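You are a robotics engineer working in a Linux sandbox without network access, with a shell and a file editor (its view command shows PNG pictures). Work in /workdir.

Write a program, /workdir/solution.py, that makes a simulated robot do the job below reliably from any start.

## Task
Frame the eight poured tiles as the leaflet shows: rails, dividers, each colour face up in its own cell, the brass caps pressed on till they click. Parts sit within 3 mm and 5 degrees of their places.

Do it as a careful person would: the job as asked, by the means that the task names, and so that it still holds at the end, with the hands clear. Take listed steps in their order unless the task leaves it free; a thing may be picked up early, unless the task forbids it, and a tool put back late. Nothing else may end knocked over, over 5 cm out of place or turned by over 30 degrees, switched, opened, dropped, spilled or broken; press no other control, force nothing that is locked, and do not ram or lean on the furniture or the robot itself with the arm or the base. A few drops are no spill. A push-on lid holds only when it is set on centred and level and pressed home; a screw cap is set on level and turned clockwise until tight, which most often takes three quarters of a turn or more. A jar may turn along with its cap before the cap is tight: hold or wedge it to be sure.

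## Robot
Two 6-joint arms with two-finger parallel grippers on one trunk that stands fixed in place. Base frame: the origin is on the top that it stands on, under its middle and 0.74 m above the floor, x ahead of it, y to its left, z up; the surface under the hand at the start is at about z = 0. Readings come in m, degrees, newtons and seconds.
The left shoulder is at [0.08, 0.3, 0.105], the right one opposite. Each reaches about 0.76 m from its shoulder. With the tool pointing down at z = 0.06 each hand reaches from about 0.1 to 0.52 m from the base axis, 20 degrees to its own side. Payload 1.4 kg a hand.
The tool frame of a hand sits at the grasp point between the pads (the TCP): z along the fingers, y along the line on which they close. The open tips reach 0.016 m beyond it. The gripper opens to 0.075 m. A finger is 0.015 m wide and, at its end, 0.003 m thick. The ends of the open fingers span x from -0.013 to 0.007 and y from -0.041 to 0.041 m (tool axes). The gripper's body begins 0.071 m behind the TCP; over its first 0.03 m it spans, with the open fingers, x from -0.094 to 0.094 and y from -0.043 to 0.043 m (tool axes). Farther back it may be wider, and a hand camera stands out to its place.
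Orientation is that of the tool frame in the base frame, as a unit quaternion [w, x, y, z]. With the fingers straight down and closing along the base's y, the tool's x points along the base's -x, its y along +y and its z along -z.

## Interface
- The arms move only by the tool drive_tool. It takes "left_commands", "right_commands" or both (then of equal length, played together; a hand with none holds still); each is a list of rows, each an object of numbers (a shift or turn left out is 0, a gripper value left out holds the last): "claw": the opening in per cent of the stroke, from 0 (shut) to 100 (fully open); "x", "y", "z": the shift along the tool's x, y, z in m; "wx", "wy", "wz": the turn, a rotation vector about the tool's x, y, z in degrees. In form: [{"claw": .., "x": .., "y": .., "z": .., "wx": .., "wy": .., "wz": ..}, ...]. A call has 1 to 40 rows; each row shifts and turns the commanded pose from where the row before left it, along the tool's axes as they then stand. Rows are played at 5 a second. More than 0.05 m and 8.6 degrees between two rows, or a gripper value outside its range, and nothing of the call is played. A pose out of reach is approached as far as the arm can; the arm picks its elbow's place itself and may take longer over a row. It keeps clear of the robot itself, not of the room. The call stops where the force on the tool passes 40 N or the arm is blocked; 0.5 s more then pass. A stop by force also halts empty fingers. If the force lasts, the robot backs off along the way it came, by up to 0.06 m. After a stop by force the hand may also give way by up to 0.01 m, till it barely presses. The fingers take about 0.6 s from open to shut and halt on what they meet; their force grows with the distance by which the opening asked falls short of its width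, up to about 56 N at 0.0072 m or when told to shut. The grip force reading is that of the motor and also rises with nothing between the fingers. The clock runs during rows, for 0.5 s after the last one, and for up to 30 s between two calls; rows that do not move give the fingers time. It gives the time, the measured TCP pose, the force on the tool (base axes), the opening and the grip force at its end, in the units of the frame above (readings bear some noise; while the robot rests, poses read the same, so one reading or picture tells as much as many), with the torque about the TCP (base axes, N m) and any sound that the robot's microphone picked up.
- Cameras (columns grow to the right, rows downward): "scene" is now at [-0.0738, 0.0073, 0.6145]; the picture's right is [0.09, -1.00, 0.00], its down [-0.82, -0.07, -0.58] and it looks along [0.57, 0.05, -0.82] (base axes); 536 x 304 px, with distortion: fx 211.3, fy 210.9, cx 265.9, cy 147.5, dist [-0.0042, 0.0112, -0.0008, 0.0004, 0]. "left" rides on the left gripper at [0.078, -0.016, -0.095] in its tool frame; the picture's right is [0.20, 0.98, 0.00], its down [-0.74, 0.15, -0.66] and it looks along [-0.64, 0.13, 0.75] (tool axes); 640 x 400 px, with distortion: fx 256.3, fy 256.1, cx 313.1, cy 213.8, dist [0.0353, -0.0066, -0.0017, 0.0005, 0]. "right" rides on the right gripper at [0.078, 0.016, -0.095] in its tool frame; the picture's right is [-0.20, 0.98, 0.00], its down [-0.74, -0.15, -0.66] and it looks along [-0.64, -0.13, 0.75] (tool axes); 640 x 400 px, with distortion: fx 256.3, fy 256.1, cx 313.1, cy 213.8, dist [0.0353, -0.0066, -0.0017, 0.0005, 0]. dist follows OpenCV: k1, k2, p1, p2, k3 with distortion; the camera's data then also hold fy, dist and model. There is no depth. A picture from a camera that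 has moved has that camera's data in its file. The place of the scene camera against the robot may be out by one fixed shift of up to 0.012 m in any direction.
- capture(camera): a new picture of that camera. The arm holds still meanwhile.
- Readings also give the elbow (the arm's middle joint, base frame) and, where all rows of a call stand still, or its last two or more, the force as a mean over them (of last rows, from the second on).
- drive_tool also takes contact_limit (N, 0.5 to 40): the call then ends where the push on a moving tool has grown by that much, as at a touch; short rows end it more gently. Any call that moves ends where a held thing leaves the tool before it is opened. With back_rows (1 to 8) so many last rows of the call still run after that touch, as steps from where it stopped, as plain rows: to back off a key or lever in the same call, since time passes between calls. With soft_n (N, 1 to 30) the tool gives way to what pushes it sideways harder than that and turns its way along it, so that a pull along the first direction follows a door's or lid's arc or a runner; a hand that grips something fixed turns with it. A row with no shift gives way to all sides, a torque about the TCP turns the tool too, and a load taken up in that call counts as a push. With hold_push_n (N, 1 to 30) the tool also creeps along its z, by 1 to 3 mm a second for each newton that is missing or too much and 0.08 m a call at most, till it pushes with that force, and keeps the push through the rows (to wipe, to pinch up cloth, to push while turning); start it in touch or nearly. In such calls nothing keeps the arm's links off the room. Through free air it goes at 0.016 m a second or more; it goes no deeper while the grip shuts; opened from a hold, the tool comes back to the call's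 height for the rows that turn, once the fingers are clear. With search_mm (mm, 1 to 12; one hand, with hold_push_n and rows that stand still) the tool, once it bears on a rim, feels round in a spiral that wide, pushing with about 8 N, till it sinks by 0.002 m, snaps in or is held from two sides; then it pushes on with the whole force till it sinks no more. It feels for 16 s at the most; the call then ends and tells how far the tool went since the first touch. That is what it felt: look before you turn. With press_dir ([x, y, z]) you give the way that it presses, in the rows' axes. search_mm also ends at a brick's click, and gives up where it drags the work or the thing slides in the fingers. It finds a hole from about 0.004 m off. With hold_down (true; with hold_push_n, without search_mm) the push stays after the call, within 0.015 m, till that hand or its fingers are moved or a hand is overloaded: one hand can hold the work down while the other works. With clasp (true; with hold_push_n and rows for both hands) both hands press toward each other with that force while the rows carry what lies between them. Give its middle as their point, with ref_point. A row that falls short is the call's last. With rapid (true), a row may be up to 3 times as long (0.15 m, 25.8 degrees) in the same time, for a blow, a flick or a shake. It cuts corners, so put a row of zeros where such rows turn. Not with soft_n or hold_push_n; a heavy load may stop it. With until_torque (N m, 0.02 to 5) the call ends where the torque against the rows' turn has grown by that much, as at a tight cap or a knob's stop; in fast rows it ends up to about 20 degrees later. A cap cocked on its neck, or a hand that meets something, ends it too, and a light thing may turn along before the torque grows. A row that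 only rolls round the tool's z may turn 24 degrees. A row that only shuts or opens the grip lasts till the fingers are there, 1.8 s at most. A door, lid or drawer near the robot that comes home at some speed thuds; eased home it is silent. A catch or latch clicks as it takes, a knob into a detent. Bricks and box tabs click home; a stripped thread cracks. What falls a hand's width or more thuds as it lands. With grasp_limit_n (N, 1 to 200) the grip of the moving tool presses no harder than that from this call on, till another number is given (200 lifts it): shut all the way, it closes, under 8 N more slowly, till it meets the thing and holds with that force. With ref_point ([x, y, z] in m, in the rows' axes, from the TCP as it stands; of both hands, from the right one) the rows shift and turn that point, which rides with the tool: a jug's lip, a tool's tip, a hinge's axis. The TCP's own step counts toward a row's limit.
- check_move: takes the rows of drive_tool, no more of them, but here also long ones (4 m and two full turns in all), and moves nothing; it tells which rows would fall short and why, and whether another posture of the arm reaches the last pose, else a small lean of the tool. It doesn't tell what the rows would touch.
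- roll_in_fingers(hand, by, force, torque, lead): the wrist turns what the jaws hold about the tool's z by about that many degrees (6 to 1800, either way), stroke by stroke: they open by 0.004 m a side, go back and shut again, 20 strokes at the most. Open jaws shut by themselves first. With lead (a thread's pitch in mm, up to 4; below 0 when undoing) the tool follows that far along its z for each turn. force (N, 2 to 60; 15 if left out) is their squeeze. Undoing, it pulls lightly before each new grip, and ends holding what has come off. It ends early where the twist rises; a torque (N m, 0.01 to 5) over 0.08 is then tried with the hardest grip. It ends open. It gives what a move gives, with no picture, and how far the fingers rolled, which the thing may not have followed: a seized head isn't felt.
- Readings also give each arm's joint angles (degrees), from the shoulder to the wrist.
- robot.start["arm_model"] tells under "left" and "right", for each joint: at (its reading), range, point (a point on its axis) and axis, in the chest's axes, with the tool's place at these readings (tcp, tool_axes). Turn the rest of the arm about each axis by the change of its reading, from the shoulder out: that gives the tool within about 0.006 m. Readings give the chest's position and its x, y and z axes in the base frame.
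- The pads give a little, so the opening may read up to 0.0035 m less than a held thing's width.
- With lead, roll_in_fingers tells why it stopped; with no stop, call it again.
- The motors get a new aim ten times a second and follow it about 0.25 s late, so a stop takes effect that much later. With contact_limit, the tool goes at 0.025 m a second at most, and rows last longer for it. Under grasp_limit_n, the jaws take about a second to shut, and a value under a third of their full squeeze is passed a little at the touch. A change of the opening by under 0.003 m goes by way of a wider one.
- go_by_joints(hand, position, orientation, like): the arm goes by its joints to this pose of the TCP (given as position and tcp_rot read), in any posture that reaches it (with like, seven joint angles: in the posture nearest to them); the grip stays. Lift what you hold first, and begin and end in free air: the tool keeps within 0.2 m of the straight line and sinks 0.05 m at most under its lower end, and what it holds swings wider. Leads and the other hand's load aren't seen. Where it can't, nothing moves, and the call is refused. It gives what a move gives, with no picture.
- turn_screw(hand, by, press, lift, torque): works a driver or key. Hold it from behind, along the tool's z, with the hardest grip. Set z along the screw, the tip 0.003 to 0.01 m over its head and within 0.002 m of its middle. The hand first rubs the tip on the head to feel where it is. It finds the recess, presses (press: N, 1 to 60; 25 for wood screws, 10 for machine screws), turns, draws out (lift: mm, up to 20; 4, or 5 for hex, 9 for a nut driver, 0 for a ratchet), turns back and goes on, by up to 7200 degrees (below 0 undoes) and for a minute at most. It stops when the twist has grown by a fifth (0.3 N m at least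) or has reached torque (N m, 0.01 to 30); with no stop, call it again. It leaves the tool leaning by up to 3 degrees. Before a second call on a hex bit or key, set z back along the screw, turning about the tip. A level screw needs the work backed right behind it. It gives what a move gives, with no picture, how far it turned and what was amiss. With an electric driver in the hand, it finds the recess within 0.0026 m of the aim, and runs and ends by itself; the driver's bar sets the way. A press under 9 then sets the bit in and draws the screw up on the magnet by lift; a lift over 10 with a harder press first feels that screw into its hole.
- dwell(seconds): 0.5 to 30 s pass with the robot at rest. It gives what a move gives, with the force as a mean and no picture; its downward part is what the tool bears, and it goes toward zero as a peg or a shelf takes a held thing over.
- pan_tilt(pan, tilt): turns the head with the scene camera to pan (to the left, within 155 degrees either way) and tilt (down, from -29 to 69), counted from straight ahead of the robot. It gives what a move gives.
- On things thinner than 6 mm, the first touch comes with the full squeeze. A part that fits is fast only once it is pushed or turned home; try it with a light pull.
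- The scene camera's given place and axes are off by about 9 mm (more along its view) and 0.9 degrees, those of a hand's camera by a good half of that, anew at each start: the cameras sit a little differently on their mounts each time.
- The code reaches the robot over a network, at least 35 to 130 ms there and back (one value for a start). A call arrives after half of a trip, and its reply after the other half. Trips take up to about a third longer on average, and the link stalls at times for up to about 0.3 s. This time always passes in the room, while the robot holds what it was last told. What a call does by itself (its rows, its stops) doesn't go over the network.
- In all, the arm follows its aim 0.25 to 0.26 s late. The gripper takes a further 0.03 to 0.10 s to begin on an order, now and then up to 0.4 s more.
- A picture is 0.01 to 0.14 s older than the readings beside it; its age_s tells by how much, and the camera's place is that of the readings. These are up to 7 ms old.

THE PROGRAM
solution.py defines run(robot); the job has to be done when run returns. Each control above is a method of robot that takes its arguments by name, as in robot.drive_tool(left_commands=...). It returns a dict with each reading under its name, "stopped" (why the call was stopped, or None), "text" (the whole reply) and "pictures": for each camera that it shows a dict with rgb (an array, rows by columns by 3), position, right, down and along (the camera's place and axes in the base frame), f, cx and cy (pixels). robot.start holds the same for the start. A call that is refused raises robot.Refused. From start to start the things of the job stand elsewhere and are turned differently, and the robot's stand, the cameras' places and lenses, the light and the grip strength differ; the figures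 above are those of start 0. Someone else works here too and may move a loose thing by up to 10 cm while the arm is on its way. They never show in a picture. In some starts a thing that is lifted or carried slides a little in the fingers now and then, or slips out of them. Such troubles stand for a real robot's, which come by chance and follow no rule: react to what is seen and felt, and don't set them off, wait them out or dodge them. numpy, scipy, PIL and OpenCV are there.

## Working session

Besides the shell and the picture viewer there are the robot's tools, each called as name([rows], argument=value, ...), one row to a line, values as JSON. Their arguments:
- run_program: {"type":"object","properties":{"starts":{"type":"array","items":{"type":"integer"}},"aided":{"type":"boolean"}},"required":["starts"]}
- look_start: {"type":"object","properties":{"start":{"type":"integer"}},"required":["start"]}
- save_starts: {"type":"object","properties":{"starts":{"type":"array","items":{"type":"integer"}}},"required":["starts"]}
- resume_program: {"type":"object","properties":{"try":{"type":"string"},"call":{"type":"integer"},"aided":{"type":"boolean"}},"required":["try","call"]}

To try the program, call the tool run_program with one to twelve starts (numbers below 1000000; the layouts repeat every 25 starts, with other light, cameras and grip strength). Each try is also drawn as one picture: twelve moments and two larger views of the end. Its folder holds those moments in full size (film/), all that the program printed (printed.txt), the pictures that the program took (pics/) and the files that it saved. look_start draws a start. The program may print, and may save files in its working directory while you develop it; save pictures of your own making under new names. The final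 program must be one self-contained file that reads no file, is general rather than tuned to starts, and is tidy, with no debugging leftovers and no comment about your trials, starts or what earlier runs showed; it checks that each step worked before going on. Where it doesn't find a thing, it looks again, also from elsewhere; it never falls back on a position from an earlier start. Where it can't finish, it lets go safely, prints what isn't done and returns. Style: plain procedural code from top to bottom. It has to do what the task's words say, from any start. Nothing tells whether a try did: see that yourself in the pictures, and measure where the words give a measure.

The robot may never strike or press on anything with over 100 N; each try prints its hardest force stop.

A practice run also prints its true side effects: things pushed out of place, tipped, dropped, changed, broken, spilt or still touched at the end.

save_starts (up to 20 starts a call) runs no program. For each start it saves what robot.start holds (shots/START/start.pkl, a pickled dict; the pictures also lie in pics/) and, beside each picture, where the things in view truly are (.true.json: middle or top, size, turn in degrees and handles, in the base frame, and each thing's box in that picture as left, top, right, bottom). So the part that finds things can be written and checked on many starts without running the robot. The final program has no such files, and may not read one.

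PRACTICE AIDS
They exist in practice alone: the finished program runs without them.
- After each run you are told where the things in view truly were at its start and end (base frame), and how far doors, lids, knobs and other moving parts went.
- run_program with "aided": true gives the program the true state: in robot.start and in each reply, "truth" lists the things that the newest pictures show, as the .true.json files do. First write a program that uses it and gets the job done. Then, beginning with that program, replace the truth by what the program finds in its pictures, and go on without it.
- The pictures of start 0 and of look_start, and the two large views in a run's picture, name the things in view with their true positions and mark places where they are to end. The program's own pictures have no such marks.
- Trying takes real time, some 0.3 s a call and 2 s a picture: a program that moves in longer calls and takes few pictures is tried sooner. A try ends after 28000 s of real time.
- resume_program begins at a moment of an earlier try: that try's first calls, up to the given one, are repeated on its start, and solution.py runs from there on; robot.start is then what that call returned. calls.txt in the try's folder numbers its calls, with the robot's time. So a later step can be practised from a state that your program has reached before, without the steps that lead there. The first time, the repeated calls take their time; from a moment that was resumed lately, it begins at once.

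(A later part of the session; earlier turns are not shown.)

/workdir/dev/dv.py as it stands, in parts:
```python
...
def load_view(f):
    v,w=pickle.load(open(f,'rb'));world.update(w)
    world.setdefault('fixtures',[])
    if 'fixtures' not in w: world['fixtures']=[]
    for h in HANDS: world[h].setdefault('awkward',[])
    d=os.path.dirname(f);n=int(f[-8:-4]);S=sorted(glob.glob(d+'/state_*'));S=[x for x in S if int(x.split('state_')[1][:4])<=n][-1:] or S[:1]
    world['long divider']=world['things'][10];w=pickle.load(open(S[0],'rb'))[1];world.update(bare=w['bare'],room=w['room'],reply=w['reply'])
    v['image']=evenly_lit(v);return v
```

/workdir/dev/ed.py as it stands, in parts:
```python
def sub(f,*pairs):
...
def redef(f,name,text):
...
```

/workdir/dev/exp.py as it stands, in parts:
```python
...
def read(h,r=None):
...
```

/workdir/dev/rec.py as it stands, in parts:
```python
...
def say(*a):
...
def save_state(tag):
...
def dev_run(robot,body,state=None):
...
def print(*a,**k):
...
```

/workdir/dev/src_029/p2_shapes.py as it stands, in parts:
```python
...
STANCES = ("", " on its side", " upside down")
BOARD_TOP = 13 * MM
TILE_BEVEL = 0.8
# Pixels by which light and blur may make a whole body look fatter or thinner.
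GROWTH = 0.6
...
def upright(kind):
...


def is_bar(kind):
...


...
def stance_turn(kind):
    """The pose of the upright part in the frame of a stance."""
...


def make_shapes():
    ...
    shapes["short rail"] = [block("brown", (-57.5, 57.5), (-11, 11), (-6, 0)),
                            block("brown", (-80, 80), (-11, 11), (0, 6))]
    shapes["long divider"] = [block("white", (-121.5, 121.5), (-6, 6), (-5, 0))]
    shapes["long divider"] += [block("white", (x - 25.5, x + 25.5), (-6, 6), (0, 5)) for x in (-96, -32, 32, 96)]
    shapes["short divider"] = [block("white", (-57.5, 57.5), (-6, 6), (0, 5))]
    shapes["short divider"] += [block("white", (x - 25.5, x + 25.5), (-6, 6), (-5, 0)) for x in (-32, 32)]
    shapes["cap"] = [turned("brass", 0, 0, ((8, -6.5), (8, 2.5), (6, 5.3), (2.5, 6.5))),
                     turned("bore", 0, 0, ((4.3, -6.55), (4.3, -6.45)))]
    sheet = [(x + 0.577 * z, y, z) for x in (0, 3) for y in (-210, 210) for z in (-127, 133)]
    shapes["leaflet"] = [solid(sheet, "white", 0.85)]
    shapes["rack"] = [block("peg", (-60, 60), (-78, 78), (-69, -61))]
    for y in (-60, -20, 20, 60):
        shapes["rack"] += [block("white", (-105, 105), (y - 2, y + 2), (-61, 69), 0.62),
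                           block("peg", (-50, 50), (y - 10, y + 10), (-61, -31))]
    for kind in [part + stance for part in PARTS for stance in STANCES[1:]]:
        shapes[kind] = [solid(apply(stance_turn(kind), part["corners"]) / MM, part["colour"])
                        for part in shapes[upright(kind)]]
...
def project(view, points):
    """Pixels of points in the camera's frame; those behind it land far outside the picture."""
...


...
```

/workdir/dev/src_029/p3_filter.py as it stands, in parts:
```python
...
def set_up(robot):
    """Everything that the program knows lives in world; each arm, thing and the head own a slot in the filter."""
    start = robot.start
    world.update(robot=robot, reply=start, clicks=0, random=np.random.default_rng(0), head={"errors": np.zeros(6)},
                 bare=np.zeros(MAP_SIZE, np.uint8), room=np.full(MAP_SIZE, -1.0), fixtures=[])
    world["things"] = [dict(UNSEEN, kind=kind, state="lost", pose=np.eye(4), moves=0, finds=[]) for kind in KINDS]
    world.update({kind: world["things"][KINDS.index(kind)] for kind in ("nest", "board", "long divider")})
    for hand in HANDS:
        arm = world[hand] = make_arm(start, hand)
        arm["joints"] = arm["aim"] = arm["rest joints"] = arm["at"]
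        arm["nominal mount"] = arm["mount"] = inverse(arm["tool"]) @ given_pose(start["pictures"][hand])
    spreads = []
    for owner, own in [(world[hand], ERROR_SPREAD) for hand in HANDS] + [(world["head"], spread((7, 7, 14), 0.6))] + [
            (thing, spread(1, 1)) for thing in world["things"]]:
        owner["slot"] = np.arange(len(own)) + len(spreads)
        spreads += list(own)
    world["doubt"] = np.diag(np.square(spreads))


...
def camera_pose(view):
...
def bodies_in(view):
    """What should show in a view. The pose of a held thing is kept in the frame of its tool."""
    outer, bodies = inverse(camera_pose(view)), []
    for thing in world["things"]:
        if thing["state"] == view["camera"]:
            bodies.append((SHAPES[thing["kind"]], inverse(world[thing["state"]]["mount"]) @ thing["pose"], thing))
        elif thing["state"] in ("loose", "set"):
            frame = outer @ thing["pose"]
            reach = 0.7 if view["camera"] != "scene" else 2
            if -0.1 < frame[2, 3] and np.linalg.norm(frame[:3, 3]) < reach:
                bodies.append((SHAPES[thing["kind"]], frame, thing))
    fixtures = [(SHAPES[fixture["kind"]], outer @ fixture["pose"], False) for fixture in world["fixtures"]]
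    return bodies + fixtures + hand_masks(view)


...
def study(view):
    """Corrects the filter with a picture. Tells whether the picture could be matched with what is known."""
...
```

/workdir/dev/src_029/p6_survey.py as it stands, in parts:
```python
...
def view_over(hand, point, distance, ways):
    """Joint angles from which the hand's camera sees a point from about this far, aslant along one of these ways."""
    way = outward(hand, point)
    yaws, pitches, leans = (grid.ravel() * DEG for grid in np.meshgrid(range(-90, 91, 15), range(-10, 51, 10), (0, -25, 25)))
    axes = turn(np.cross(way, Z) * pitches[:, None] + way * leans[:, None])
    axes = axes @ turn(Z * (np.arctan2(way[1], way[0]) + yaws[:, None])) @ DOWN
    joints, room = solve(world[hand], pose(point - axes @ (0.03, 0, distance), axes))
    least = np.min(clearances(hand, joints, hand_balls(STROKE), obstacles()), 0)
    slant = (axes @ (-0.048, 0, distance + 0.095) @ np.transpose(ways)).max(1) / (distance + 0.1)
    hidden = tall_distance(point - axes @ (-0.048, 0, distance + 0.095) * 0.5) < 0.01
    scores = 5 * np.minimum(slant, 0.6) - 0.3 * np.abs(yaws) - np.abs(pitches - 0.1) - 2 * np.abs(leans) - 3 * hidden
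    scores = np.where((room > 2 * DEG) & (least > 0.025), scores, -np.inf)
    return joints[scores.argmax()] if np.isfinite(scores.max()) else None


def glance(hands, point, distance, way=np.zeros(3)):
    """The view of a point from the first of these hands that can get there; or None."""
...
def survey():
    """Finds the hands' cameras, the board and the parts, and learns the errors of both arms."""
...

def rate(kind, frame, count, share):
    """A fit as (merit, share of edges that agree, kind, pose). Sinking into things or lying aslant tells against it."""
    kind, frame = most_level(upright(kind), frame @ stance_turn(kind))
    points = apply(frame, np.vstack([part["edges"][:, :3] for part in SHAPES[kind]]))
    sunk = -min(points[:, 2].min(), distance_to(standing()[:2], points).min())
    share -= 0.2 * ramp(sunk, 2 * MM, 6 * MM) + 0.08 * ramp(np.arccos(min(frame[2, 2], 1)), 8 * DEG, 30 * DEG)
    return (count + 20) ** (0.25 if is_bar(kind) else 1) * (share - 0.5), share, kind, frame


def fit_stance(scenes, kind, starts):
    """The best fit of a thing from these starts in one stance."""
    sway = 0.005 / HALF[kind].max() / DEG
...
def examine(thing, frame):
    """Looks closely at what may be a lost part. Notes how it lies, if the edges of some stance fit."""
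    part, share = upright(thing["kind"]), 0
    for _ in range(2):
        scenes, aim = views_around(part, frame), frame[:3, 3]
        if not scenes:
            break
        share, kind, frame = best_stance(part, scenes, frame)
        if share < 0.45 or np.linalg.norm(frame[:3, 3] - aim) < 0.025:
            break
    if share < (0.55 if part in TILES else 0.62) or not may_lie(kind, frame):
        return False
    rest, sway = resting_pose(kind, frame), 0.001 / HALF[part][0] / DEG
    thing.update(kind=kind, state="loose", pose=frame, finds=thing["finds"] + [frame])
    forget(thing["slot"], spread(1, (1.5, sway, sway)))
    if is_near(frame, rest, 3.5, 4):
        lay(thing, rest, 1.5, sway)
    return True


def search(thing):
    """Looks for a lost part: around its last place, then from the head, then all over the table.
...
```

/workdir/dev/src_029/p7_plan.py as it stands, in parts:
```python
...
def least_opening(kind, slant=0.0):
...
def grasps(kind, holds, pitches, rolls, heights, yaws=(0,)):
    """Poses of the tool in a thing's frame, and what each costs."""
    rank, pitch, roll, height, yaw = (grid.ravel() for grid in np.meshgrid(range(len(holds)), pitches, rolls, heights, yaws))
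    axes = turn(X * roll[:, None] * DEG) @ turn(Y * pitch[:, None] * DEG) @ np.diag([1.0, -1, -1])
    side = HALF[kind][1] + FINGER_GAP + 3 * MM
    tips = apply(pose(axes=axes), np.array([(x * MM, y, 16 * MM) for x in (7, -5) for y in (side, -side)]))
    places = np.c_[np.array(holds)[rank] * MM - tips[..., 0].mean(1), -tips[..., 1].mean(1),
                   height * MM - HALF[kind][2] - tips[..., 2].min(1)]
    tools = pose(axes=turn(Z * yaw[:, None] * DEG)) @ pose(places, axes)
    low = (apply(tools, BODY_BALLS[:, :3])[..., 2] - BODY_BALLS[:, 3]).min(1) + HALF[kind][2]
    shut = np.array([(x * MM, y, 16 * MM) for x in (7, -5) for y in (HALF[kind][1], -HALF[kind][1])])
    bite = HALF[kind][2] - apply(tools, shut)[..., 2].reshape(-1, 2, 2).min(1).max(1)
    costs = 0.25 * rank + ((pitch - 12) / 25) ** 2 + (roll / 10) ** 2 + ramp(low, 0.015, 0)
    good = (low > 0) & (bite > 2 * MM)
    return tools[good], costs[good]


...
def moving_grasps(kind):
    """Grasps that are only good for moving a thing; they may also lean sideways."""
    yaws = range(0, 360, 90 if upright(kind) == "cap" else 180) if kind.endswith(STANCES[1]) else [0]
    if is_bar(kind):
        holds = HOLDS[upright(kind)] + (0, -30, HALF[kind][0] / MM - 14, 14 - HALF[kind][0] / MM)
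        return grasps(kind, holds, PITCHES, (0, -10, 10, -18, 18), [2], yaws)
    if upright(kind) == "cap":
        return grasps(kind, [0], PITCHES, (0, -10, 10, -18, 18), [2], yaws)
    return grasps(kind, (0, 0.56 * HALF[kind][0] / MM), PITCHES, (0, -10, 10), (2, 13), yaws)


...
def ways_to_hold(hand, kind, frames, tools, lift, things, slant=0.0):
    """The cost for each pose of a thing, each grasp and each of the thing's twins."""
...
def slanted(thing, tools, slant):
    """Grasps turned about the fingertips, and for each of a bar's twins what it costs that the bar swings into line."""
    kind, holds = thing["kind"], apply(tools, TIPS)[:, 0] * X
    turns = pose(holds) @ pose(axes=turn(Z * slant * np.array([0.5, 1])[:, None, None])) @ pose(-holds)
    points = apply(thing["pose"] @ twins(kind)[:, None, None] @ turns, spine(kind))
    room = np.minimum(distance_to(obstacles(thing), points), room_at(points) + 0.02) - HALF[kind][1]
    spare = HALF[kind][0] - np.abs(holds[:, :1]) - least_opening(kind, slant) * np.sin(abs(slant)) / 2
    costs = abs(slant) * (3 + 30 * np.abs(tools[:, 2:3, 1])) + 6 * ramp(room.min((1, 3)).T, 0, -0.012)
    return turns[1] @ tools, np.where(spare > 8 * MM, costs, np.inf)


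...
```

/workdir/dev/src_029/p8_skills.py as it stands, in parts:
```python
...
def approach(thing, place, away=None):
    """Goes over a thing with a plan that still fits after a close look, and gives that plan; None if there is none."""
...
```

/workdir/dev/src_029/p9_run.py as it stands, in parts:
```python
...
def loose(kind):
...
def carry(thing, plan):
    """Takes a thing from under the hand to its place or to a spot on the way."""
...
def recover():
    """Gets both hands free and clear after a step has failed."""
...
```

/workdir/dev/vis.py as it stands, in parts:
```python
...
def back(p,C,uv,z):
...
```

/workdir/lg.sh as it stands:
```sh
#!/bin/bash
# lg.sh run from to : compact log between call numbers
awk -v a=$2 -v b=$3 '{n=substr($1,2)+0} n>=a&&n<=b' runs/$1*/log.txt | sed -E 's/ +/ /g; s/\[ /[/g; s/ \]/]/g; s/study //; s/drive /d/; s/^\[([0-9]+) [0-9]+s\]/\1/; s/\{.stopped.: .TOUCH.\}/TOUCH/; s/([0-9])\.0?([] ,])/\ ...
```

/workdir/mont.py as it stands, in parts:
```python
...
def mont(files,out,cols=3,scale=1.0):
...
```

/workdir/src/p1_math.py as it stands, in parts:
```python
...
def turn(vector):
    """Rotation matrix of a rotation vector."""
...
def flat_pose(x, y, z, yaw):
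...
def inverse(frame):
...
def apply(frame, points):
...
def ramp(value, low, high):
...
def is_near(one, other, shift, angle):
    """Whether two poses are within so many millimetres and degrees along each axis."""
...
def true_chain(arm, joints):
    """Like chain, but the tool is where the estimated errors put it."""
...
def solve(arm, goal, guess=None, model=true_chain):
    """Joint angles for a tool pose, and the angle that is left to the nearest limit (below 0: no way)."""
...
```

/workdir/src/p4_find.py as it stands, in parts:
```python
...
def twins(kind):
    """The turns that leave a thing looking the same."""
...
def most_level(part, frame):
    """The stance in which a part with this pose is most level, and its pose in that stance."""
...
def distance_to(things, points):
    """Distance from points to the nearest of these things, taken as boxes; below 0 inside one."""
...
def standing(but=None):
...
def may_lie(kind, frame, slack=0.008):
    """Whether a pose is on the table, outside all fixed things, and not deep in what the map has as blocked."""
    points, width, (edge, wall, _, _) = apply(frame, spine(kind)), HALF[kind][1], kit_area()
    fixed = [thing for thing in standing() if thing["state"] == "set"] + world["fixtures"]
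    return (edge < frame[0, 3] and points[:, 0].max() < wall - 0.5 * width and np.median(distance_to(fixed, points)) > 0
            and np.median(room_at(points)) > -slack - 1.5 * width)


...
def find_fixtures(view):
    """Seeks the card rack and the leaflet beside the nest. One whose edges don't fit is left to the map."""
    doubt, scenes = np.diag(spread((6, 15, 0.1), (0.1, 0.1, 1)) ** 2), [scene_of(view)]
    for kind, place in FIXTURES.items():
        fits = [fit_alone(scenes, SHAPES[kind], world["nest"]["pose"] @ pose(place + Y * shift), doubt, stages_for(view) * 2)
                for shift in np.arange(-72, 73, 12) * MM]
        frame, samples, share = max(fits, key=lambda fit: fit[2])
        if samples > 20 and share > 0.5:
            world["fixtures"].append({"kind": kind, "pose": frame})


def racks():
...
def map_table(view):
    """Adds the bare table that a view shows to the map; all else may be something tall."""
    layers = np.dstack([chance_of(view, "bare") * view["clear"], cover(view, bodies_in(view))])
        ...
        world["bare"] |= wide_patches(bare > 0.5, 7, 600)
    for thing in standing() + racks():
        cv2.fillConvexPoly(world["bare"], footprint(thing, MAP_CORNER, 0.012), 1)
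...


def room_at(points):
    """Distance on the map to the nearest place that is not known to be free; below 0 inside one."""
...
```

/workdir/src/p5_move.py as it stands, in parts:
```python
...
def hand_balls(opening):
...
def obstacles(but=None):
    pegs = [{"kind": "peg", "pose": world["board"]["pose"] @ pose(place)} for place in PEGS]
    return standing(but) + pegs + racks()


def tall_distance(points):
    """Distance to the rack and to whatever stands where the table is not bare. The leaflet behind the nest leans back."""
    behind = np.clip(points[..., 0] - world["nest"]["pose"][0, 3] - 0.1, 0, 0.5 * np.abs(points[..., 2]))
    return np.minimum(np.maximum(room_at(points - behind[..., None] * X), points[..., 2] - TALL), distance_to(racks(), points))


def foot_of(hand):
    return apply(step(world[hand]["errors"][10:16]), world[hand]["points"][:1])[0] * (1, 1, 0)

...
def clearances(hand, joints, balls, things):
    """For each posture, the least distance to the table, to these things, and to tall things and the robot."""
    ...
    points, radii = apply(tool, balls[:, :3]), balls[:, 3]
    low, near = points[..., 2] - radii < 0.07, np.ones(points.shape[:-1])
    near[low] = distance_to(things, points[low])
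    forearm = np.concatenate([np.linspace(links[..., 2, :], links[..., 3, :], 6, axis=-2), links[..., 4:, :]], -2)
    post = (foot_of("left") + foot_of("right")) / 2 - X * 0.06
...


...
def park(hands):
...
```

View /workdir/pics/m.png

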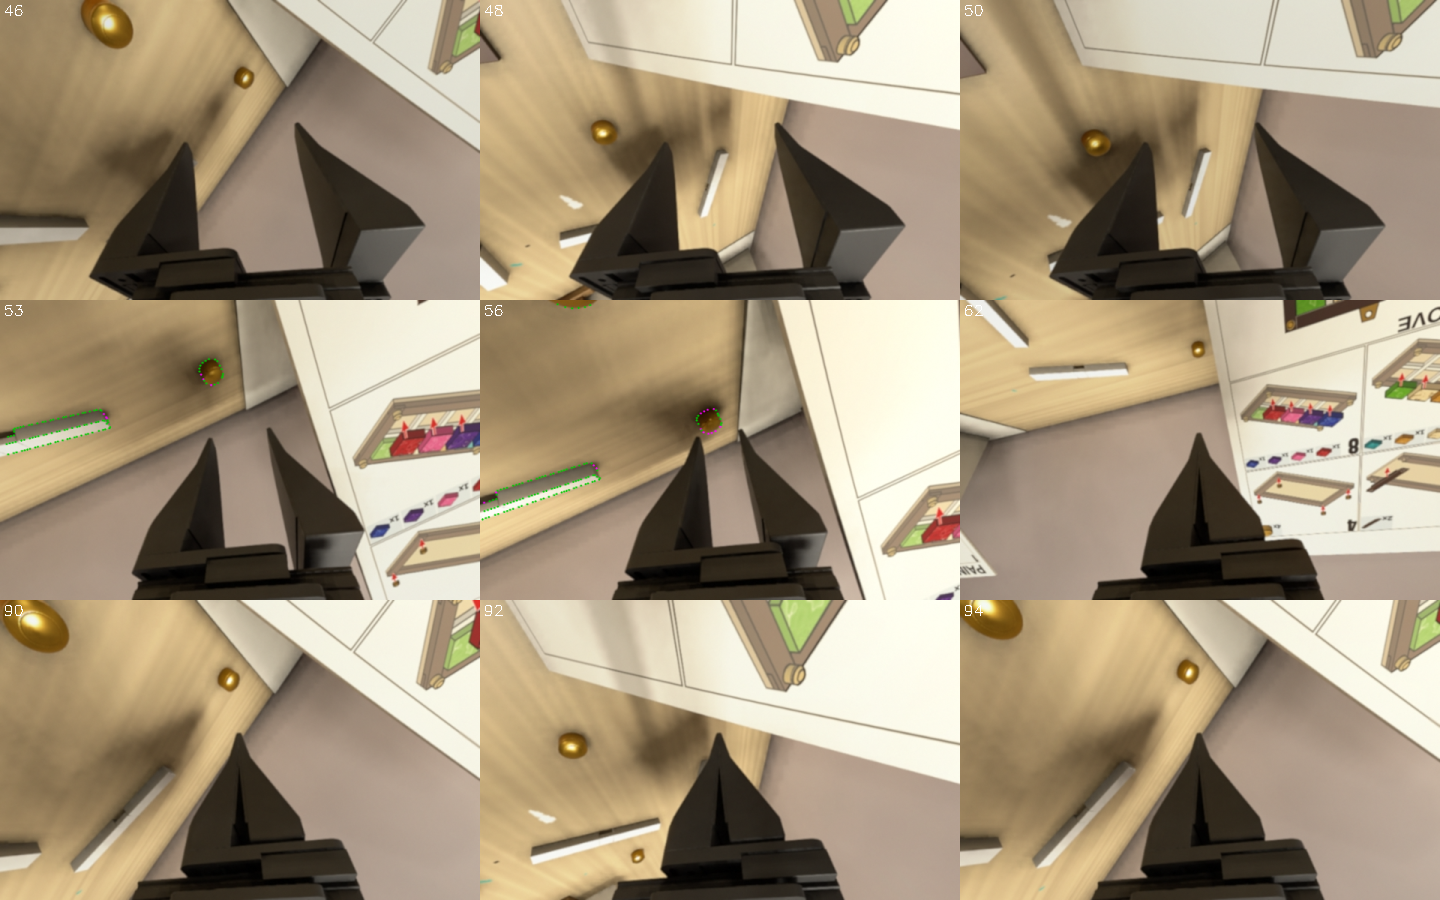

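```bash
cd /workdir; export OPENBLAS_NUM_THREADS=1; cat > /tmp/e3.py <<'E'
exec(open('/workdir/dev/ed.py').read())
sub('p2','''    sheet = [(x + 0.577 * z, y, z) for x''','''    sheet = [(x + np.tan(LEAFLET_LEAN) * z, y, z) for x''',
'''BOARD_TOP = 13 * MM
''','''BOARD_TOP = 13 * MM
LEAFLET_LEAN = 30 * DEG
''')
redef('p4','racks','''
def fixture_distance(points):
    """Distance to the rack, and to the wedge that the leaflet makes with its stand."""
    least = np.ones(points.shape[:-1])
    for kind, fixture in world["fixtures"].items():
        normal = fixture["pose"][:3, :3] @ (-np.cos(LEAFLET_LEAN), 0, np.sin(LEAFLET_LEAN)) * (kind == "leaflet")
        ahead, beside = (points - fixture["pose"][:3, 3]) @ normal - 3 * MM, distance_to([fixture], points)
        least = np.minimum(least, np.maximum(ahead, beside))
    return least
''')
sub('p4','''    fixed = [thing for thing in standing() if thing["state"] == "set"] + world["fixtures"]
''','''    fixed = [thing for thing in standing() if thing["state"] == "set"] + list(world["fixtures"].values())
''','''            world["fixtures"].append({"kind": kind, "pose": frame})''','''            world["fixtures"][kind] = {"kind": kind, "pose": frame}''',
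'''    for thing in standing() + racks():''','''    for thing in standing() + list(world["fixtures"].values()):''')
sub('p3','fixtures=[])','fixtures={})','''    fixtures = [(SHAPES[fixture["kind"]], outer @ fixture["pose"], False) for fixture in world["fixtures"]]''',
'''    fixtures = [(SHAPES[kind], outer @ fixture["pose"], False) for kind, fixture in world["fixtures"].items()]''')
sub('p5','    return standing(but) + pegs + racks()','    return standing(but) + pegs')
redef('p5','tall_distance','''
def tall_distance(points):
    """Distance to the fixtures and to whatever stands where the table is not bare. The leaflet leans back."""
    lean = 0 if "leaflet" in world["fixtures"] else 0.5
    behind = np.clip(points[..., 0] - world["nest"]["pose"][0, 3] - 0.1, 0, lean * np.abs(points[..., 2]))
    unknown = np.maximum(room_at(points - behind[..., None] * X), points[..., 2] - TALL)
    return np.minimum(unknown, fixture_distance(points))
''')
E
python3 /tmp/e3.py; grep -n "racks()\|room_at\|obstacles(" src/*.py | cut -c1-190; sed -i "s/    world.setdefault('fixtures',\[\])/    fix_old()/; s/    if 'fixtures' not in w: world\['fixtures'\]=\[\]/    if 'fixtures' not in w: world['fixtures']={}/" dev/dv.py; cat >> dev/dv.py <<'E'
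def fix_old():
    f=world.get('fixtures',{});world['fixtures']=f if isinstance(f,dict) else {x['kind']:x for x in f}
def load_state(f):
    world.update(pickle.load(open(f,'rb'))[1]);fix_old()
E
ls runs/032_start1*/state*
```

```text
src/p3_filter.py:292:    table &= (room_at(ground) > 0) | (not world["bare"].any())
src/p4_find.py:177:            and np.median(room_at(points)) > -slack - 1.5 * width)
src/p4_find.py:274:def room_at(points):
src/p5_move.py:30:def obstacles(but=None):
src/p5_move.py:39:    unknown = np.maximum(room_at(points - behind[..., None] * X), points[..., 2] - TALL)
src/p5_move.py:192:    start, load, things = world[hand]["joints"], held_by(hand), obstacles()
src/p6_survey.py:12:    least = np.min(clearances(hand, joints, hand_balls(STROKE), obstacles()), 0)
src/p7_plan.py:132:    spots = spots[np.min([distance_to(obstacles(thing), points), room_at(points) - 0.01, robot], 0).min(-1) > width]
src/p7_plan.py:137:    return np.concatenate([spots[:150], boards[inside & (distance_to(obstacles(thing)[2:], points).min(1) > width)]])
src/p7_plan.py:146:    kind, others = thing["kind"], obstacles(thing)
src/p7_plan.py:164:    room = np.minimum(distance_to(obstacles(thing), points), room_at(points) + 0.02) - HALF[kind][1]
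src/p7_plan.py:172:    kind, others = thing["kind"], obstacles(thing)
src/p7_plan.py:195:    kind, others, spots = thing["kind"], obstacles(thing), free_spots(thing)
src/p8_skills.py:27:    near = (distance_to(obstacles(thing)[2:], apply(frame, balls[:, :3])) - balls[:, 3]).min()
src/p8_skills.py:162:    costs = strain(hand, spots @ grasp, least_opening(thing["kind"]), 0.012, obstacles(thing))
runs/032_start163/state_0032_exam.pkl
runs/032_start163/state_0044_exam.pkl
runs/032_start163/state_0050_bring.pkl
runs/032_start163/state_0062_exam.pkl
runs/032_start163/state_0088_exam.pkl
runs/032_start163/state_0094_bring.pkl
runs/032_start163/state_0120_exam.pkl
runs/032_start163/state_0126_bring.pkl
runs/032_start163/state_0137_end.pkl
runs/032_start188/state_0032_exam.pkl
runs/032_start188/state_0042_exam.pkl
runs/032_start188/state_0050_exam.pkl
runs/032_start188/state_0056_bring.pkl
runs/032_start188/state_0068_exam.pkl
runs/032_start188/state_0074_bring.pkl
runs/032_start188/state_0086_exam.pkl
runs/032_start188/state_0092_bring.pkl
runs/032_start188/state_0101_end.pkl
```

```bash
cd /workdir; export OPENBLAS_NUM_THREADS=1; cat > /tmp/e4.py <<'E'
exec(open('/workdir/dev/ed.py').read())
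redef('p4','fixture_distance','''
def fixture_distance(points):
    """Distance to the rack, and to the wedge that the leaflet makes with its stand."""
    least = np.ones(points.shape[:-1])
    for kind, fixture in world["fixtures"].items():
        distance = distance_to([fixture], points)
        if kind == "leaflet":
            normal = fixture["pose"][:3, :3] @ turn(Y * LEAFLET_LEAN) @ -X
            distance = np.maximum(distance, (points - fixture["pose"][:3, 3]) @ normal - 3 * MM)
        least = np.minimum(least, distance)
    return least
''')
sub('p5','''    low, near = points[..., 2] - radii < 0.07, np.ones(points.shape[:-1])
    near[low] = distance_to(things, points[low])
''','''    low, near = points[..., 2] - radii < 0.07, fixture_distance(points)
    near[low] = np.minimum(near[low], distance_to(things, points[low]))
''')
sub('p7','room_at(points) - 0.01, robot]','tall_distance(points) - 0.01, robot]',
'''    room = np.minimum(distance_to(obstacles(thing), points), room_at(points) + 0.02) - HALF[kind][1]
''','''    room = np.min([distance_to(obstacles(thing), points), fixture_distance(points), room_at(points) + 0.02], 0)
''','ramp(room.min((1, 3)).T, 0, -0.012)','ramp(room.min((1, 3)).T - HALF[kind][1], 0, -0.012)')
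E
python3 /tmp/e4.py; cat > t.py <<'E'
exec(open('dev/dv.py').read())
for f,v in (('runs/032_start163/state_0050_bring.pkl','runs/032_start163/view_0050.pkl'),('runs/032_start188/state_0074_bring.pkl','runs/032_start188/view_0074.pkl')):
    V=load_view(v);load_state(f);map_table(V)
    t=max(loose('cap'),key=lambda t:t['pose'][0,3]);t['pose']=flat_pose(*t['pose'][:2,3],.0065,0)
    print((inverse(world['fixtures']['leaflet']['pose'])@t['pose'])[:3,3]*1000,np.linalg.norm(t['pose'][:3,3]-foot_of('right')))
    for r in (0,5,10,14,18):
      for p in (20,30,40,48):
        tools,c=grasps('cap',[0],[p],[r],[2])
        if not len(tools): continue
        W=ways_to_hold('right','cap',t['pose'],tools,.008,obstacles(t))[0]
        F=t['pose']@twins('cap')@tools[0];j,room=solve(world['right'],F);cl=clearances('right',j,hand_balls(least_opening('cap')),obstacles(t))
        ok=room>1.5*DEG;b=np.where(ok,cl[2],-1).argmax()
        print(r,p,'cost %.1f + %.1f'%(c[0],W.min()),'n',ok.sum(),'near %.0f around %.0f'%(cl[1][b]*1000,cl[2][b]*1000),j[b]/DEG)
E
python3 t.py
```

```text
[  15.65 -237.19 -123.56] 0.590116353331331
0 20 cost 0.1 + inf n 0 near -15 around -15 [ -5.2   75.36  11.46 108.25  91.2  176.66]
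0 30 cost 0.5 + inf n 3 near -23 around -23 [-4.46 60.62 39.61 50.65 95.09 10.91]
0 40 cost 1.3 + inf n 6 near -28 around -28 [-10.62  53.74  55.53  38.47  65.18 -31.58]
0 48 cost 3.0 + inf n 8 near -13 around -13 [-14.21  56.44  52.93  41.08  50.28 -46.51]
5 20 cost 0.4 + inf n 0 near -9 around -9 [ -6.71  75.3   11.46 108.52  87.41 173.99]
5 30 cost 0.8 + inf n 4 near -34 around -34 [ -2.84  63.06  34.65  54.09 100.13   9.94]
5 40 cost 1.5 + inf n 7 near -25 around -25 [-11.29  56.68  49.31  45.85  60.05 -48.64]
5 48 cost 3.3 + inf n 7 near -16 around -16 [-13.43  51.7   62.2   32.9   52.92 -47.45]
10 20 cost 1.1 + inf n 0 near -4 around -4 [ -8.19  75.36  11.46 108.91  83.68 171.32]
10 30 cost 1.5 + inf n 4 near -35 around -35 [ -7.6   59.72  40.99  53.26  72.01 -49.3 ]
10 40 cost 2.3 + inf n 7 near -13 around -13 [-12.19  60.89  40.83  55.27  55.04 -66.65]
10 48 cost 4.0 + inf n 8 near -7 around -7 [-14.59  58.01  49.38  47.52  46.66 -67.09]
14 20 cost 2.1 + inf n 0 near 0 around 0 [ -9.37  75.48  11.46 109.3   80.76 169.18]
14 30 cost 2.5 + inf n 5 near -20 around -20 [ -8.58  59.26  41.99  54.91  66.94 -65.6 ]
14 40 cost 3.2 + inf n 7 near -10 around -10 [-11.79  54.87  53.03  45.44  56.37 -66.89]
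14 48 cost 5.0 + inf n 8 near -3 around -3 [-14.26  53.34  58.93  39.02  47.8  -67.41]
18 20 cost 3.3 + inf n 3 near -32 around -32 [ -6.52  62.12  35.51  62.14  72.6  -79.76]
18 30 cost 3.8 + inf n 6 near -16 around -16 [ -9.98  60.6   39.62  59.45  61.51 -82.77]
18 40 cost 4.5 + inf n 8 near 0 around 0 [-13.28  61.75  39.67  59.39  50.44 -86.03]
18 48 cost 6.3 + inf n 8 near 2 around 4 [-15.72  64.65  36.58  61.53  41.7  -89.08]
[  19.58 -236.69 -123.59] 0.592853103546946
0 20 cost 0.1 + inf n 0 near -16 around -16 [ -5.22  75.55  11.46 108.1   91.77 176.33]
0 30 cost 0.5 + inf n 2 near -24 around -24 [-4.44 61.2  38.97 50.42 94.97 10.58]
0 40 cost 1.3 + inf n 6 near -28 around -28 [-10.78  54.93  53.76  39.27  64.65 -31.97]
0 48 cost 3.0 + inf n 8 near -13 around -13 [-14.38  58.23  50.02  42.86  49.69 -47.08]
5 20 cost 0.4 + inf n 0 near -11 around -11 [ -6.73  75.49  11.46 108.4   88.02 173.68]
5 30 cost 0.8 + inf n 2 near -39 around -39 [-4.3  59.88 41.5  48.51 91.76 -4.79]
5 40 cost 1.5 + inf n 7 near -28 around -28 [-11.48  58.25  46.79  47.22  59.48 -49.14]
5 48 cost 3.3 + inf n 7 near -19 around -19 [-13.63  53.2   59.88  34.27  52.25 -47.98]
10 20 cost 1.1 + inf n 0 near -6 around -6 [ -8.21  75.54  11.46 108.82  84.34 171.03]
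10 30 cost 1.5 + inf n 4 near -37 around -37 [ -7.78  61.05  38.86  54.24  71.49 -49.78]
10 40 cost 2.3 + inf n 7 near -16 around -16 [-12.39  63.29  36.63  57.75  54.47 -67.31]
10 48 cost 4.0 + inf n 8 near -10 around -10 [-14.79  60.28  45.51  50.05  46.05 -67.86]
14 20 cost 2.1 + inf n 0 near -2 around -2 [ -9.38  75.66  11.46 109.23  81.47 168.92]
14 30 cost 2.5 + inf n 5 near -23 around -23 [ -8.8   60.97  39.11  56.45  66.37 -66.17]
14 40 cost 3.2 + inf n 7 near -13 around -13 [-12.02  56.62  50.16  47.19  55.71 -67.53]
14 48 cost 5.0 + inf n 8 near -6 around -6 [-14.49  55.22  55.86  41.08  47.1  -68.16]
18 20 cost 3.3 + inf n 2 near -39 around -39 [ -5.03  60.47  39.49  56.08  78.5  -64.42]
18 30 cost 3.8 + inf n 6 near -16 around -16 [-10.21  63.03  35.31  61.96  60.94 -83.46]
18 40 cost 4.5 + inf n 7 near -10 around -10 [-11.64  51.93  59.92  38.47  56.97 -67.85]
18 48 cost 6.3 + inf n 7 near -3 around -3 [-14.19  51.31  64.14  33.1   48.16 -68.55]
```

```bash
cd /workdir; export OPENBLAS_NUM_THREADS=1; cat > t2.py <<'E'
exec(open('dev/dv.py').read())
ims=[]
for r,ns in (('163',(46,48,56)),('188',(65,77,80))):
  for n in ns:
    v=load_view(f'runs/032_start{r}/view_{n:04d}.pkl');study(v)
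    T=true_chain(world['right'],v['joints'])[0];B=hand_balls(v['opening']);d=fixture_distance(apply(T,B[:,:3]))-B[:,3]
    k=np.argsort(d)[:4];print(r,n,[(B[i]*1000).round().tolist()+[round(d[i]*1000)] for i in k])
    im=v['rgb'][...,::-1].copy();f=world['fixtures']['leaflet']
    for u in project(v,apply(inverse(camera_pose(v))@f['pose'],SHAPES['leaflet'][0]['edges'][::3,:3])): cv2.circle(im,tuple(np.round(u).astype(int).tolist()),1,(0,0,255),-1)
    ims.append(im)
mont(ims,'pics/m.png',3,.75)
E
python3 t2.py; ls runs/032_start163/film
```

```text
163 46 [[6.0, 40.0, 15.0, 1.0, 35], [5.0, 41.0, 4.0, 2.0, 38], [4.0, 42.0, -9.0, 3.0, 41], [-4.0, 40.0, 15.0, 1.0, 42]]
163 48 [[-10.0, 53.0, -54.0, 18.0, 31], [0.0, 46.0, -27.0, 7.0, 35], [4.0, 42.0, -9.0, 3.0, 36], [5.0, 41.0, 4.0, 2.0, 37]]
163 56 [[-70.0, 39.0, -62.0, 22.0, -1], [-10.0, 29.0, -54.0, 18.0, 3], [6.0, 16.0, 15.0, 1.0, 10], [-4.0, 16.0, 15.0, 1.0, 11]]
188 65 [[-70.0, 38.0, -62.0, 22.0, 2], [-36.0, 22.0, -27.0, 7.0, 3], [-43.0, 0.0, -100.0, 45.0, 5], [-70.0, -38.0, -62.0, 22.0, 10]]
188 77 [[-70.0, 44.0, -62.0, 22.0, -3], [-10.0, 34.0, -54.0, 18.0, -1], [6.0, 21.0, 15.0, 1.0, 7], [0.0, 27.0, -27.0, 7.0, 8]]
188 80 [[-70.0, 39.0, -62.0, 22.0, 2], [-10.0, 29.0, -54.0, 18.0, 4], [6.0, 16.0, 15.0, 1.0, 12], [0.0, 22.0, -27.0, 7.0, 13]]
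00_0s.png
01_18s.png
02_35s.png
03_62s.png
04_73s.png
05_91s.png
06_115s.png
07_135s.png
08_163s.png
09_196s.png
10_237s.png
11_275s.png
```

View /workdir/pics/m.png

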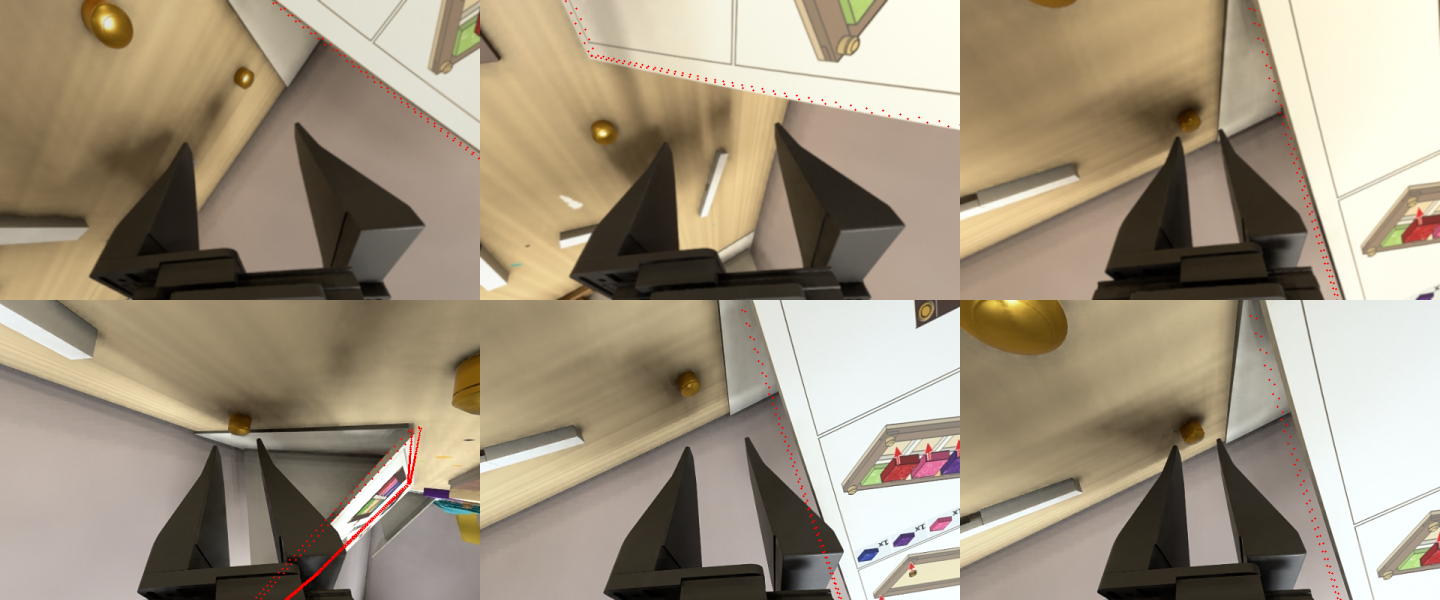

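```bash
cd /workdir; export OPENBLAS_NUM_THREADS=1; cp dev/src_029/*.py src/; python3 /tmp/e2.py; cat > /tmp/e5.py <<'E'
exec(open('/workdir/dev/ed.py').read())
sub('p6','''    hidden = tall_distance(point - axes @ (-0.048, 0, distance + 0.095) * 0.5) < 0.01
    scores = 5 * np.minimum(slant, 0.6) - 0.3 * np.abs(yaws) - np.abs(pitches - 0.1) - 2 * np.abs(leans) - 3 * hidden
''','''    hidden = ramp(tall_distance(point - np.linspace(0.25 * sight, 0.75 * sight, 5)).min(0), 0.01, -0.02)
    scores = 5 * np.minimum(slant, 0.6) - 0.3 * np.abs(yaws) - np.abs(pitches - 0.1) - 2 * np.abs(leans) - 8 * hidden
''','''    slant = (axes @ (-0.048, 0, distance + 0.095) @ np.transpose(ways)).max(1) / (distance + 0.1)
''','''    sight = axes @ (-0.048, 0, distance + 0.095)
    slant = (sight @ np.transpose(ways)).max(1) / (distance + 0.1)
''')
redef('p6','rate','''
def rate(kind, frame, count, share):
    """A fit as (merit, share of edges that agree, kind, pose). To be sunk in, afloat or aslant tells against it."""
    kind, frame = most_level(upright(kind), frame @ stance_turn(kind))
    points = apply(frame, np.vstack([part["edges"][:, :3] for part in SHAPES[kind]]))
    sunk = -min(points[:, 2].min(), distance_to(standing()[:2], points).min())
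    afloat = min(points[:, 2].min(), distance_to(obstacles(), points).min())
    share -= 0.2 * ramp(sunk, 2 * MM, 6 * MM) + 0.1 * ramp(afloat, 2 * MM, 6 * MM)
    share -= 0.08 * ramp(np.arccos(min(frame[2, 2], 1)), 8 * DEG, 30 * DEG)
    return (count + 20) ** (0.25 if is_bar(kind) else 1) * (share - 0.5), share, kind, frame
''')
sub('p6','    if is_near(frame, rest, 3.5, 4):','    if is_near(frame, rest, 4.5, 10 if kind == "cap" else 4):')
sub('p7','''    places = np.c_[np.array(holds)[rank] * MM - tips[..., 0].mean(1), -tips[..., 1].mean(1),
                   height * MM - HALF[kind][2] - tips[..., 2].min(1)]
''','''    # Fingers that lean must meet a round cap with the lower corner of their tips, or they touch only its dome.
    middles = tips.mean(1) + axes[:, :, 0] * 4.5 * MM * ramp(pitch[:, None], 10, 40) * (kind == "cap")
    places = np.c_[np.array(holds)[rank] * MM - middles[:, 0], -middles[:, 1],
                   height * MM - HALF[kind][2] - tips[..., 2].min(1)]
''','''        return grasps(kind, [0], PITCHES, (0, -10, 10, -18, 18), [2], yaws)''','''        return grasps(kind, [0], PITCHES, (0, -10, 10, -18, 18, -23, 23), [0.5], yaws)''')
E
python3 /tmp/e5.py; cat > t.py <<'E'
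exec(open('dev/dv.py').read())
for p in (0,20,40):
  for r in (0,18):
    T=grasps('cap',[0],[p],[r],[.5])[0][0];print(p,r,(apply(T,np.array([(x,y,16) for y in (8,-8) for x in (7,-5)])*MM)/MM+(0,0,6.5)).round(1).tolist())
E
python3 t.py; cat > dev/exp_roll.py <<'E'
exec(open('/workdir/dev/dv.py').read())
exec(open('/workdir/dev/rec.py').read())
def body():
    global moving_grasps
    survey();place=STEPS[2][1][1]
    for k in range(3):
        try:
            for t in world['things']:
                if t['state']=='lost': search(t)
            save_state('bring')
            t=max(loose('cap'),key=lambda t:t['pose'][0,3])
            if t['pose'][0,3]<.62: break
            plan=approach(t,place,world['nest'])
            if plan: carry(t,plan)
            else: break
        except Failed as e:
            print(e);recover()
    for t,r in zip(loose('cap'),(18,-23,23,-18)):
        moving_grasps=lambda kind:grasps(kind,[0],[35,40,44],[r],[.5])
        try:
            plan=approach(t,place,world['nest'])
            if plan: carry(t,plan);glance([plan['hand']],t['pose'][:3,3],.07);say('AFTER',t['agreement'],t['state'])
        except Failed as e:
            print(e);recover()
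    park(HANDS)
def run(robot):
    dev_run(robot,body)
E
cp dev/exp_roll.py solution.py
```

```text
0 0 [[6.0, -8.0, 0.5], [-6.0, -8.0, 0.5], [6.0, 8.0, 0.5], [-6.0, 8.0, 0.5]]
0 18 [[6.0, -7.6, 2.2], [-6.0, -7.6, 2.2], [6.0, 7.6, 7.1], [-6.0, 7.6, 7.1]]
20 0 [[4.2, -8.0, 0.5], [-7.0, -8.0, 4.6], [4.2, 8.0, 0.5], [-7.0, 8.0, 4.6]]
20 18 [[4.2, -7.1, 2.2], [-7.0, -8.4, 6.1], [4.2, 8.1, 7.1], [-7.0, 6.8, 11.0]]
40 0 [[1.1, -8.0, 0.5], [-8.0, -8.0, 8.2], [1.1, 8.0, 0.5], [-8.0, 8.0, 8.2]]
40 18 [[1.1, -7.3, 2.2], [-8.0, -9.7, 9.5], [1.1, 7.9, 7.1], [-8.0, 5.5, 14.5]]
```

run_program(starts=[163,188], aided=true)

```text
start 163: the program ran to its end; ended at 258 s after 131 calls; force stops 0; side effects: none; picture: runs/033_start163/film.png
truly, at the start (base frame, m): long frame rail middle [0.503, -0.179, 0.006], turned -89.0 degrees; short frame rail middle [0.274, -0.362, 0.006], turned 8.0 degrees; long frame rail middle [0.243, -0.143, 0.006], turned -85.0 degrees; short frame rail middle [0.283, -0.415, 0.006], turned 1.0 degrees; long divider middle [0.187, -0.483, 0.005], turned -16.0 degrees; short divider middle [0.426, -0.436, 0.005], turned -104.0 degrees; short divider middle [0.521, -0.493, 0.005], turned 159.0 degrees; short divider middle [0.63, -0.497, 0.005], turned -108.0 degrees; teal poured tile middle [0.116, 0.092, 0.01], turned 152.0 degrees; gold poured tile middle [0.226, 0.256, 0.01], turned 102.0 degrees; cream poured tile middle [0.459, 0.115, 0.01], turned 34.0 degrees; green poured tile middle [0.121, -0.04, 0.01], turned 77.0 degrees; blue poured tile middle [0.362, 0.23, 0.01], turned 102.0 degrees; purple poured tile middle [0.489, 0.214, 0.01], turned 120.0 degrees; pink poured tile middle [0.28, 0.092, 0.01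], turned 81.0 degrees; red poured tile middle [0.358, 0.121, 0.01], turned 125.0 degrees
truly, at the end (base frame, m): long frame rail middle [0.503, -0.179, 0.006], turned -89.0 degrees; short frame rail middle [0.274, -0.362, 0.006], turned 8.0 degrees; long frame rail middle [0.243, -0.143, 0.006], turned -85.0 degrees; short frame rail middle [0.283, -0.415, 0.006], turned 1.0 degrees; long divider middle [0.187, -0.483, 0.005], turned -16.0 degrees; short divider middle [0.394, -0.488, 0.005], turned -101.0 degrees; short divider middle [0.521, -0.493, 0.005], turned 159.0 degrees; short divider middle [0.63, -0.497, 0.005], turned -108.0 degrees; teal poured tile middle [0.116, 0.092, 0.01], turned 152.0 degrees; gold poured tile middle [0.226, 0.256, 0.01], turned 102.0 degrees; cream poured tile middle [0.459, 0.115, 0.01], turned 34.0 degrees; green poured tile middle [0.121, -0.04, 0.01], turned 77.0 degrees; blue poured tile middle [0.362, 0.23, 0.01], turned 102.0 degrees; purple poured tile middle [0.489, 0.214, 0.01], turned 120.0 degrees; pink poured tile middle [0.28, 0.092, 0.01], turned 81.0 degrees; red poured tile middle [0.358, 0.121, 0.01], turned 125.0 degrees

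start 188: the program ran to its end; ended at 251 s after 147 calls; force stops 0; side effects: none; picture: runs/033_start188/film.png
truly, at the start (base frame, m): long frame rail middle [0.503, -0.179, 0.006], turned -89.0 degrees; short frame rail middle [0.274, -0.362, 0.006], turned 8.0 degrees; long frame rail middle [0.243, -0.143, 0.006], turned -85.0 degrees; short frame rail middle [0.283, -0.415, 0.006], turned 1.0 degrees; long divider middle [0.187, -0.483, 0.005], turned -16.0 degrees; short divider middle [0.426, -0.436, 0.005], turned -104.0 degrees; short divider middle [0.521, -0.493, 0.005], turned 159.0 degrees; short divider middle [0.63, -0.497, 0.005], turned -108.0 degrees; teal poured tile middle [0.116, 0.092, 0.01], turned 152.0 degrees; gold poured tile middle [0.226, 0.256, 0.01], turned 102.0 degrees; cream poured tile middle [0.459, 0.115, 0.01], turned 34.0 degrees; green poured tile middle [0.121, -0.04, 0.01], turned 77.0 degrees; blue poured tile middle [0.362, 0.23, 0.01], turned 102.0 degrees; purple poured tile middle [0.489, 0.214, 0.01], turned 120.0 degrees; pink poured tile middle [0.28, 0.092, 0.01], turned 81.0 degrees; red poured tile middle [0.358, 0.121, 0.01], turned 125.0 degrees
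truly, at the end (base frame, m): long frame rail middle [0.503, -0.179, 0.006], turned -89.0 degrees; short frame rail middle [0.274, -0.362, 0.006], turned 8.0 degrees; long frame rail middle [0.174, -0.07, 0.006], turned -81.0 degrees; short frame rail middle [0.283, -0.415, 0.006], turned 1.0 degrees; long divider middle [0.187, -0.483, 0.005], turned -16.0 degrees; short divider middle [0.426, -0.436, 0.005], turned -104.0 degrees; short divider middle [0.521, -0.493, 0.005], turned 159.0 degrees; short divider middle [0.63, -0.497, 0.005], turned -108.0 degrees; teal poured tile middle [0.116, 0.092, 0.01], turned 152.0 degrees; gold poured tile middle [0.226, 0.256, 0.01], turned 102.0 degrees; cream poured tile middle [0.459, 0.115, 0.01], turned 34.0 degrees; green poured tile middle [0.121, -0.04, 0.01], turned 77.0 degrees; blue poured tile middle [0.362, 0.23, 0.01], turned 102.0 degrees; purple poured tile middle [0.489, 0.214, 0.01], turned 120.0 degrees; pink poured tile middle [0.28, 0.092, 0.01], turned 81.0 degrees; red poured tile middle [0.358, 0.121, 0.01], turned 125.0 degrees
```

```bash
cd /workdir; for r in 163 188; do ./lg.sh 033_start$r 28 9999 170 | grep -E "PRINT|real|UNMATCHED|EXAMINED|SEARCH|PUT|plan |AFTER|pinch|Error"; echo; done
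```

```text
28 SEARCH cap [590.33 -658.97 69.01]
38 EXAMINED False cap [590 -659 69] tilt 0 from [590 -659] []
50 EXAMINED True cap on its side [663 -351 8] tilt 7 from [652 -353] []
50 plan cap on its side [663 -351] NONE [153 -609 8]
54 plan cap on its side [663 -351] NONE [566 158 8]
58 plan cap on its side [663 -352] NONE [574 193 8]
60 plan cap on its side [664 -352] NONE [301 178 8]
62 plan cap [554 -565] rR c6.7 p33 r-18 s42 h2 [451 -515 7]
71 pinch [5.2 0.6 16.2] op [0.0747, 0.015]
73 PUT cap 1 [451 -515 7]
81 AFTER 1 loose
81 plan cap [377 -463] rR c8.5 p32 r23 s63 h-3 [192 -527 7]
90 pinch [5.9 -1.1 17] op [0.0747, 0.0141]
92 PUT cap 1 [192 -527 7]
100 AFTER 0.9 loose
100 plan cap [560 -377] rR c8.8 p32 r-23 s-14 h0 [250 -536 7]
109 pinch [6.1 0.4 16.6] op [0.0747, 0.0138]
111 PUT cap 1 [250 -536 7]
119 AFTER 0.95 loose
119 plan cap on its side [664 -351] NONE [458 268 8]
121 plan cap on its side [664 -351] NONE [60 -692 8]
125 plan cap on its side [664 -351] NONE [185 -579 8]
128 plan cap on its side [664 -351] NONE [317 176 8]
131 real 299.5592746734619

28 SEARCH long rail [244.01 -156.61 6]
36 EXAMINED True long rail [176 -84 6] tilt 0 from [177 -91] [([0.174, -0.07, 0.006], -81, 0)]
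36 SEARCH cap [568.13 -676.32 69]
46 EXAMINED True cap [359 -477 7] tilt 0 from [357 -475] []
46 SEARCH cap [568.13 -676.32 69]
56 EXAMINED False cap [568 -676 69] tilt 0 from [568 -676] []
68 EXAMINED True cap [648 -370 8] tilt 16 from [637 -371] []
68 plan cap [648 -370] rR c7.8 p20 r10 h1 [161 -554 7]
78 pinch [2.4 -0.2 15.6] op [0.0747, 0.0146]
80 PUT cap 1 [161 -554 7]
86 plan cap [533 -582] rR c6.8 p33 r-18 s42 h2 [380 -528 7]
95 pinch [5.4 0.8 15.3] op [0.0747, 0.0144]
97 PUT cap 1 [380 -528 7]
105 AFTER 1 loose
105 plan cap [543 -393] rR c8.9 p32 r23 h-3 [226 -552 7]
114 PRINT the fingers missed the cap
115 plan cap [359 -477] rR c8.5 p32 r-23 s27 h0 [217 -562 7]
124 pinch [6.1 0.1 16.5] op [0.0747, 0.0152]
125 PRINT the right arm stopped: stopped in row 3 (right hand): the held thing left the tool; the commanded pose is now the measured one
127 plan cap [160 -553] rR c6.1 p33 r18 s55 h-2 [152 -539 7]
136 pinch [4.6 1.1 16.2] op [0.0747, 0.0149]
138 PUT cap 1 [152 -539 7]
146 AFTER 1 loose
147 real 323.28202295303345
```

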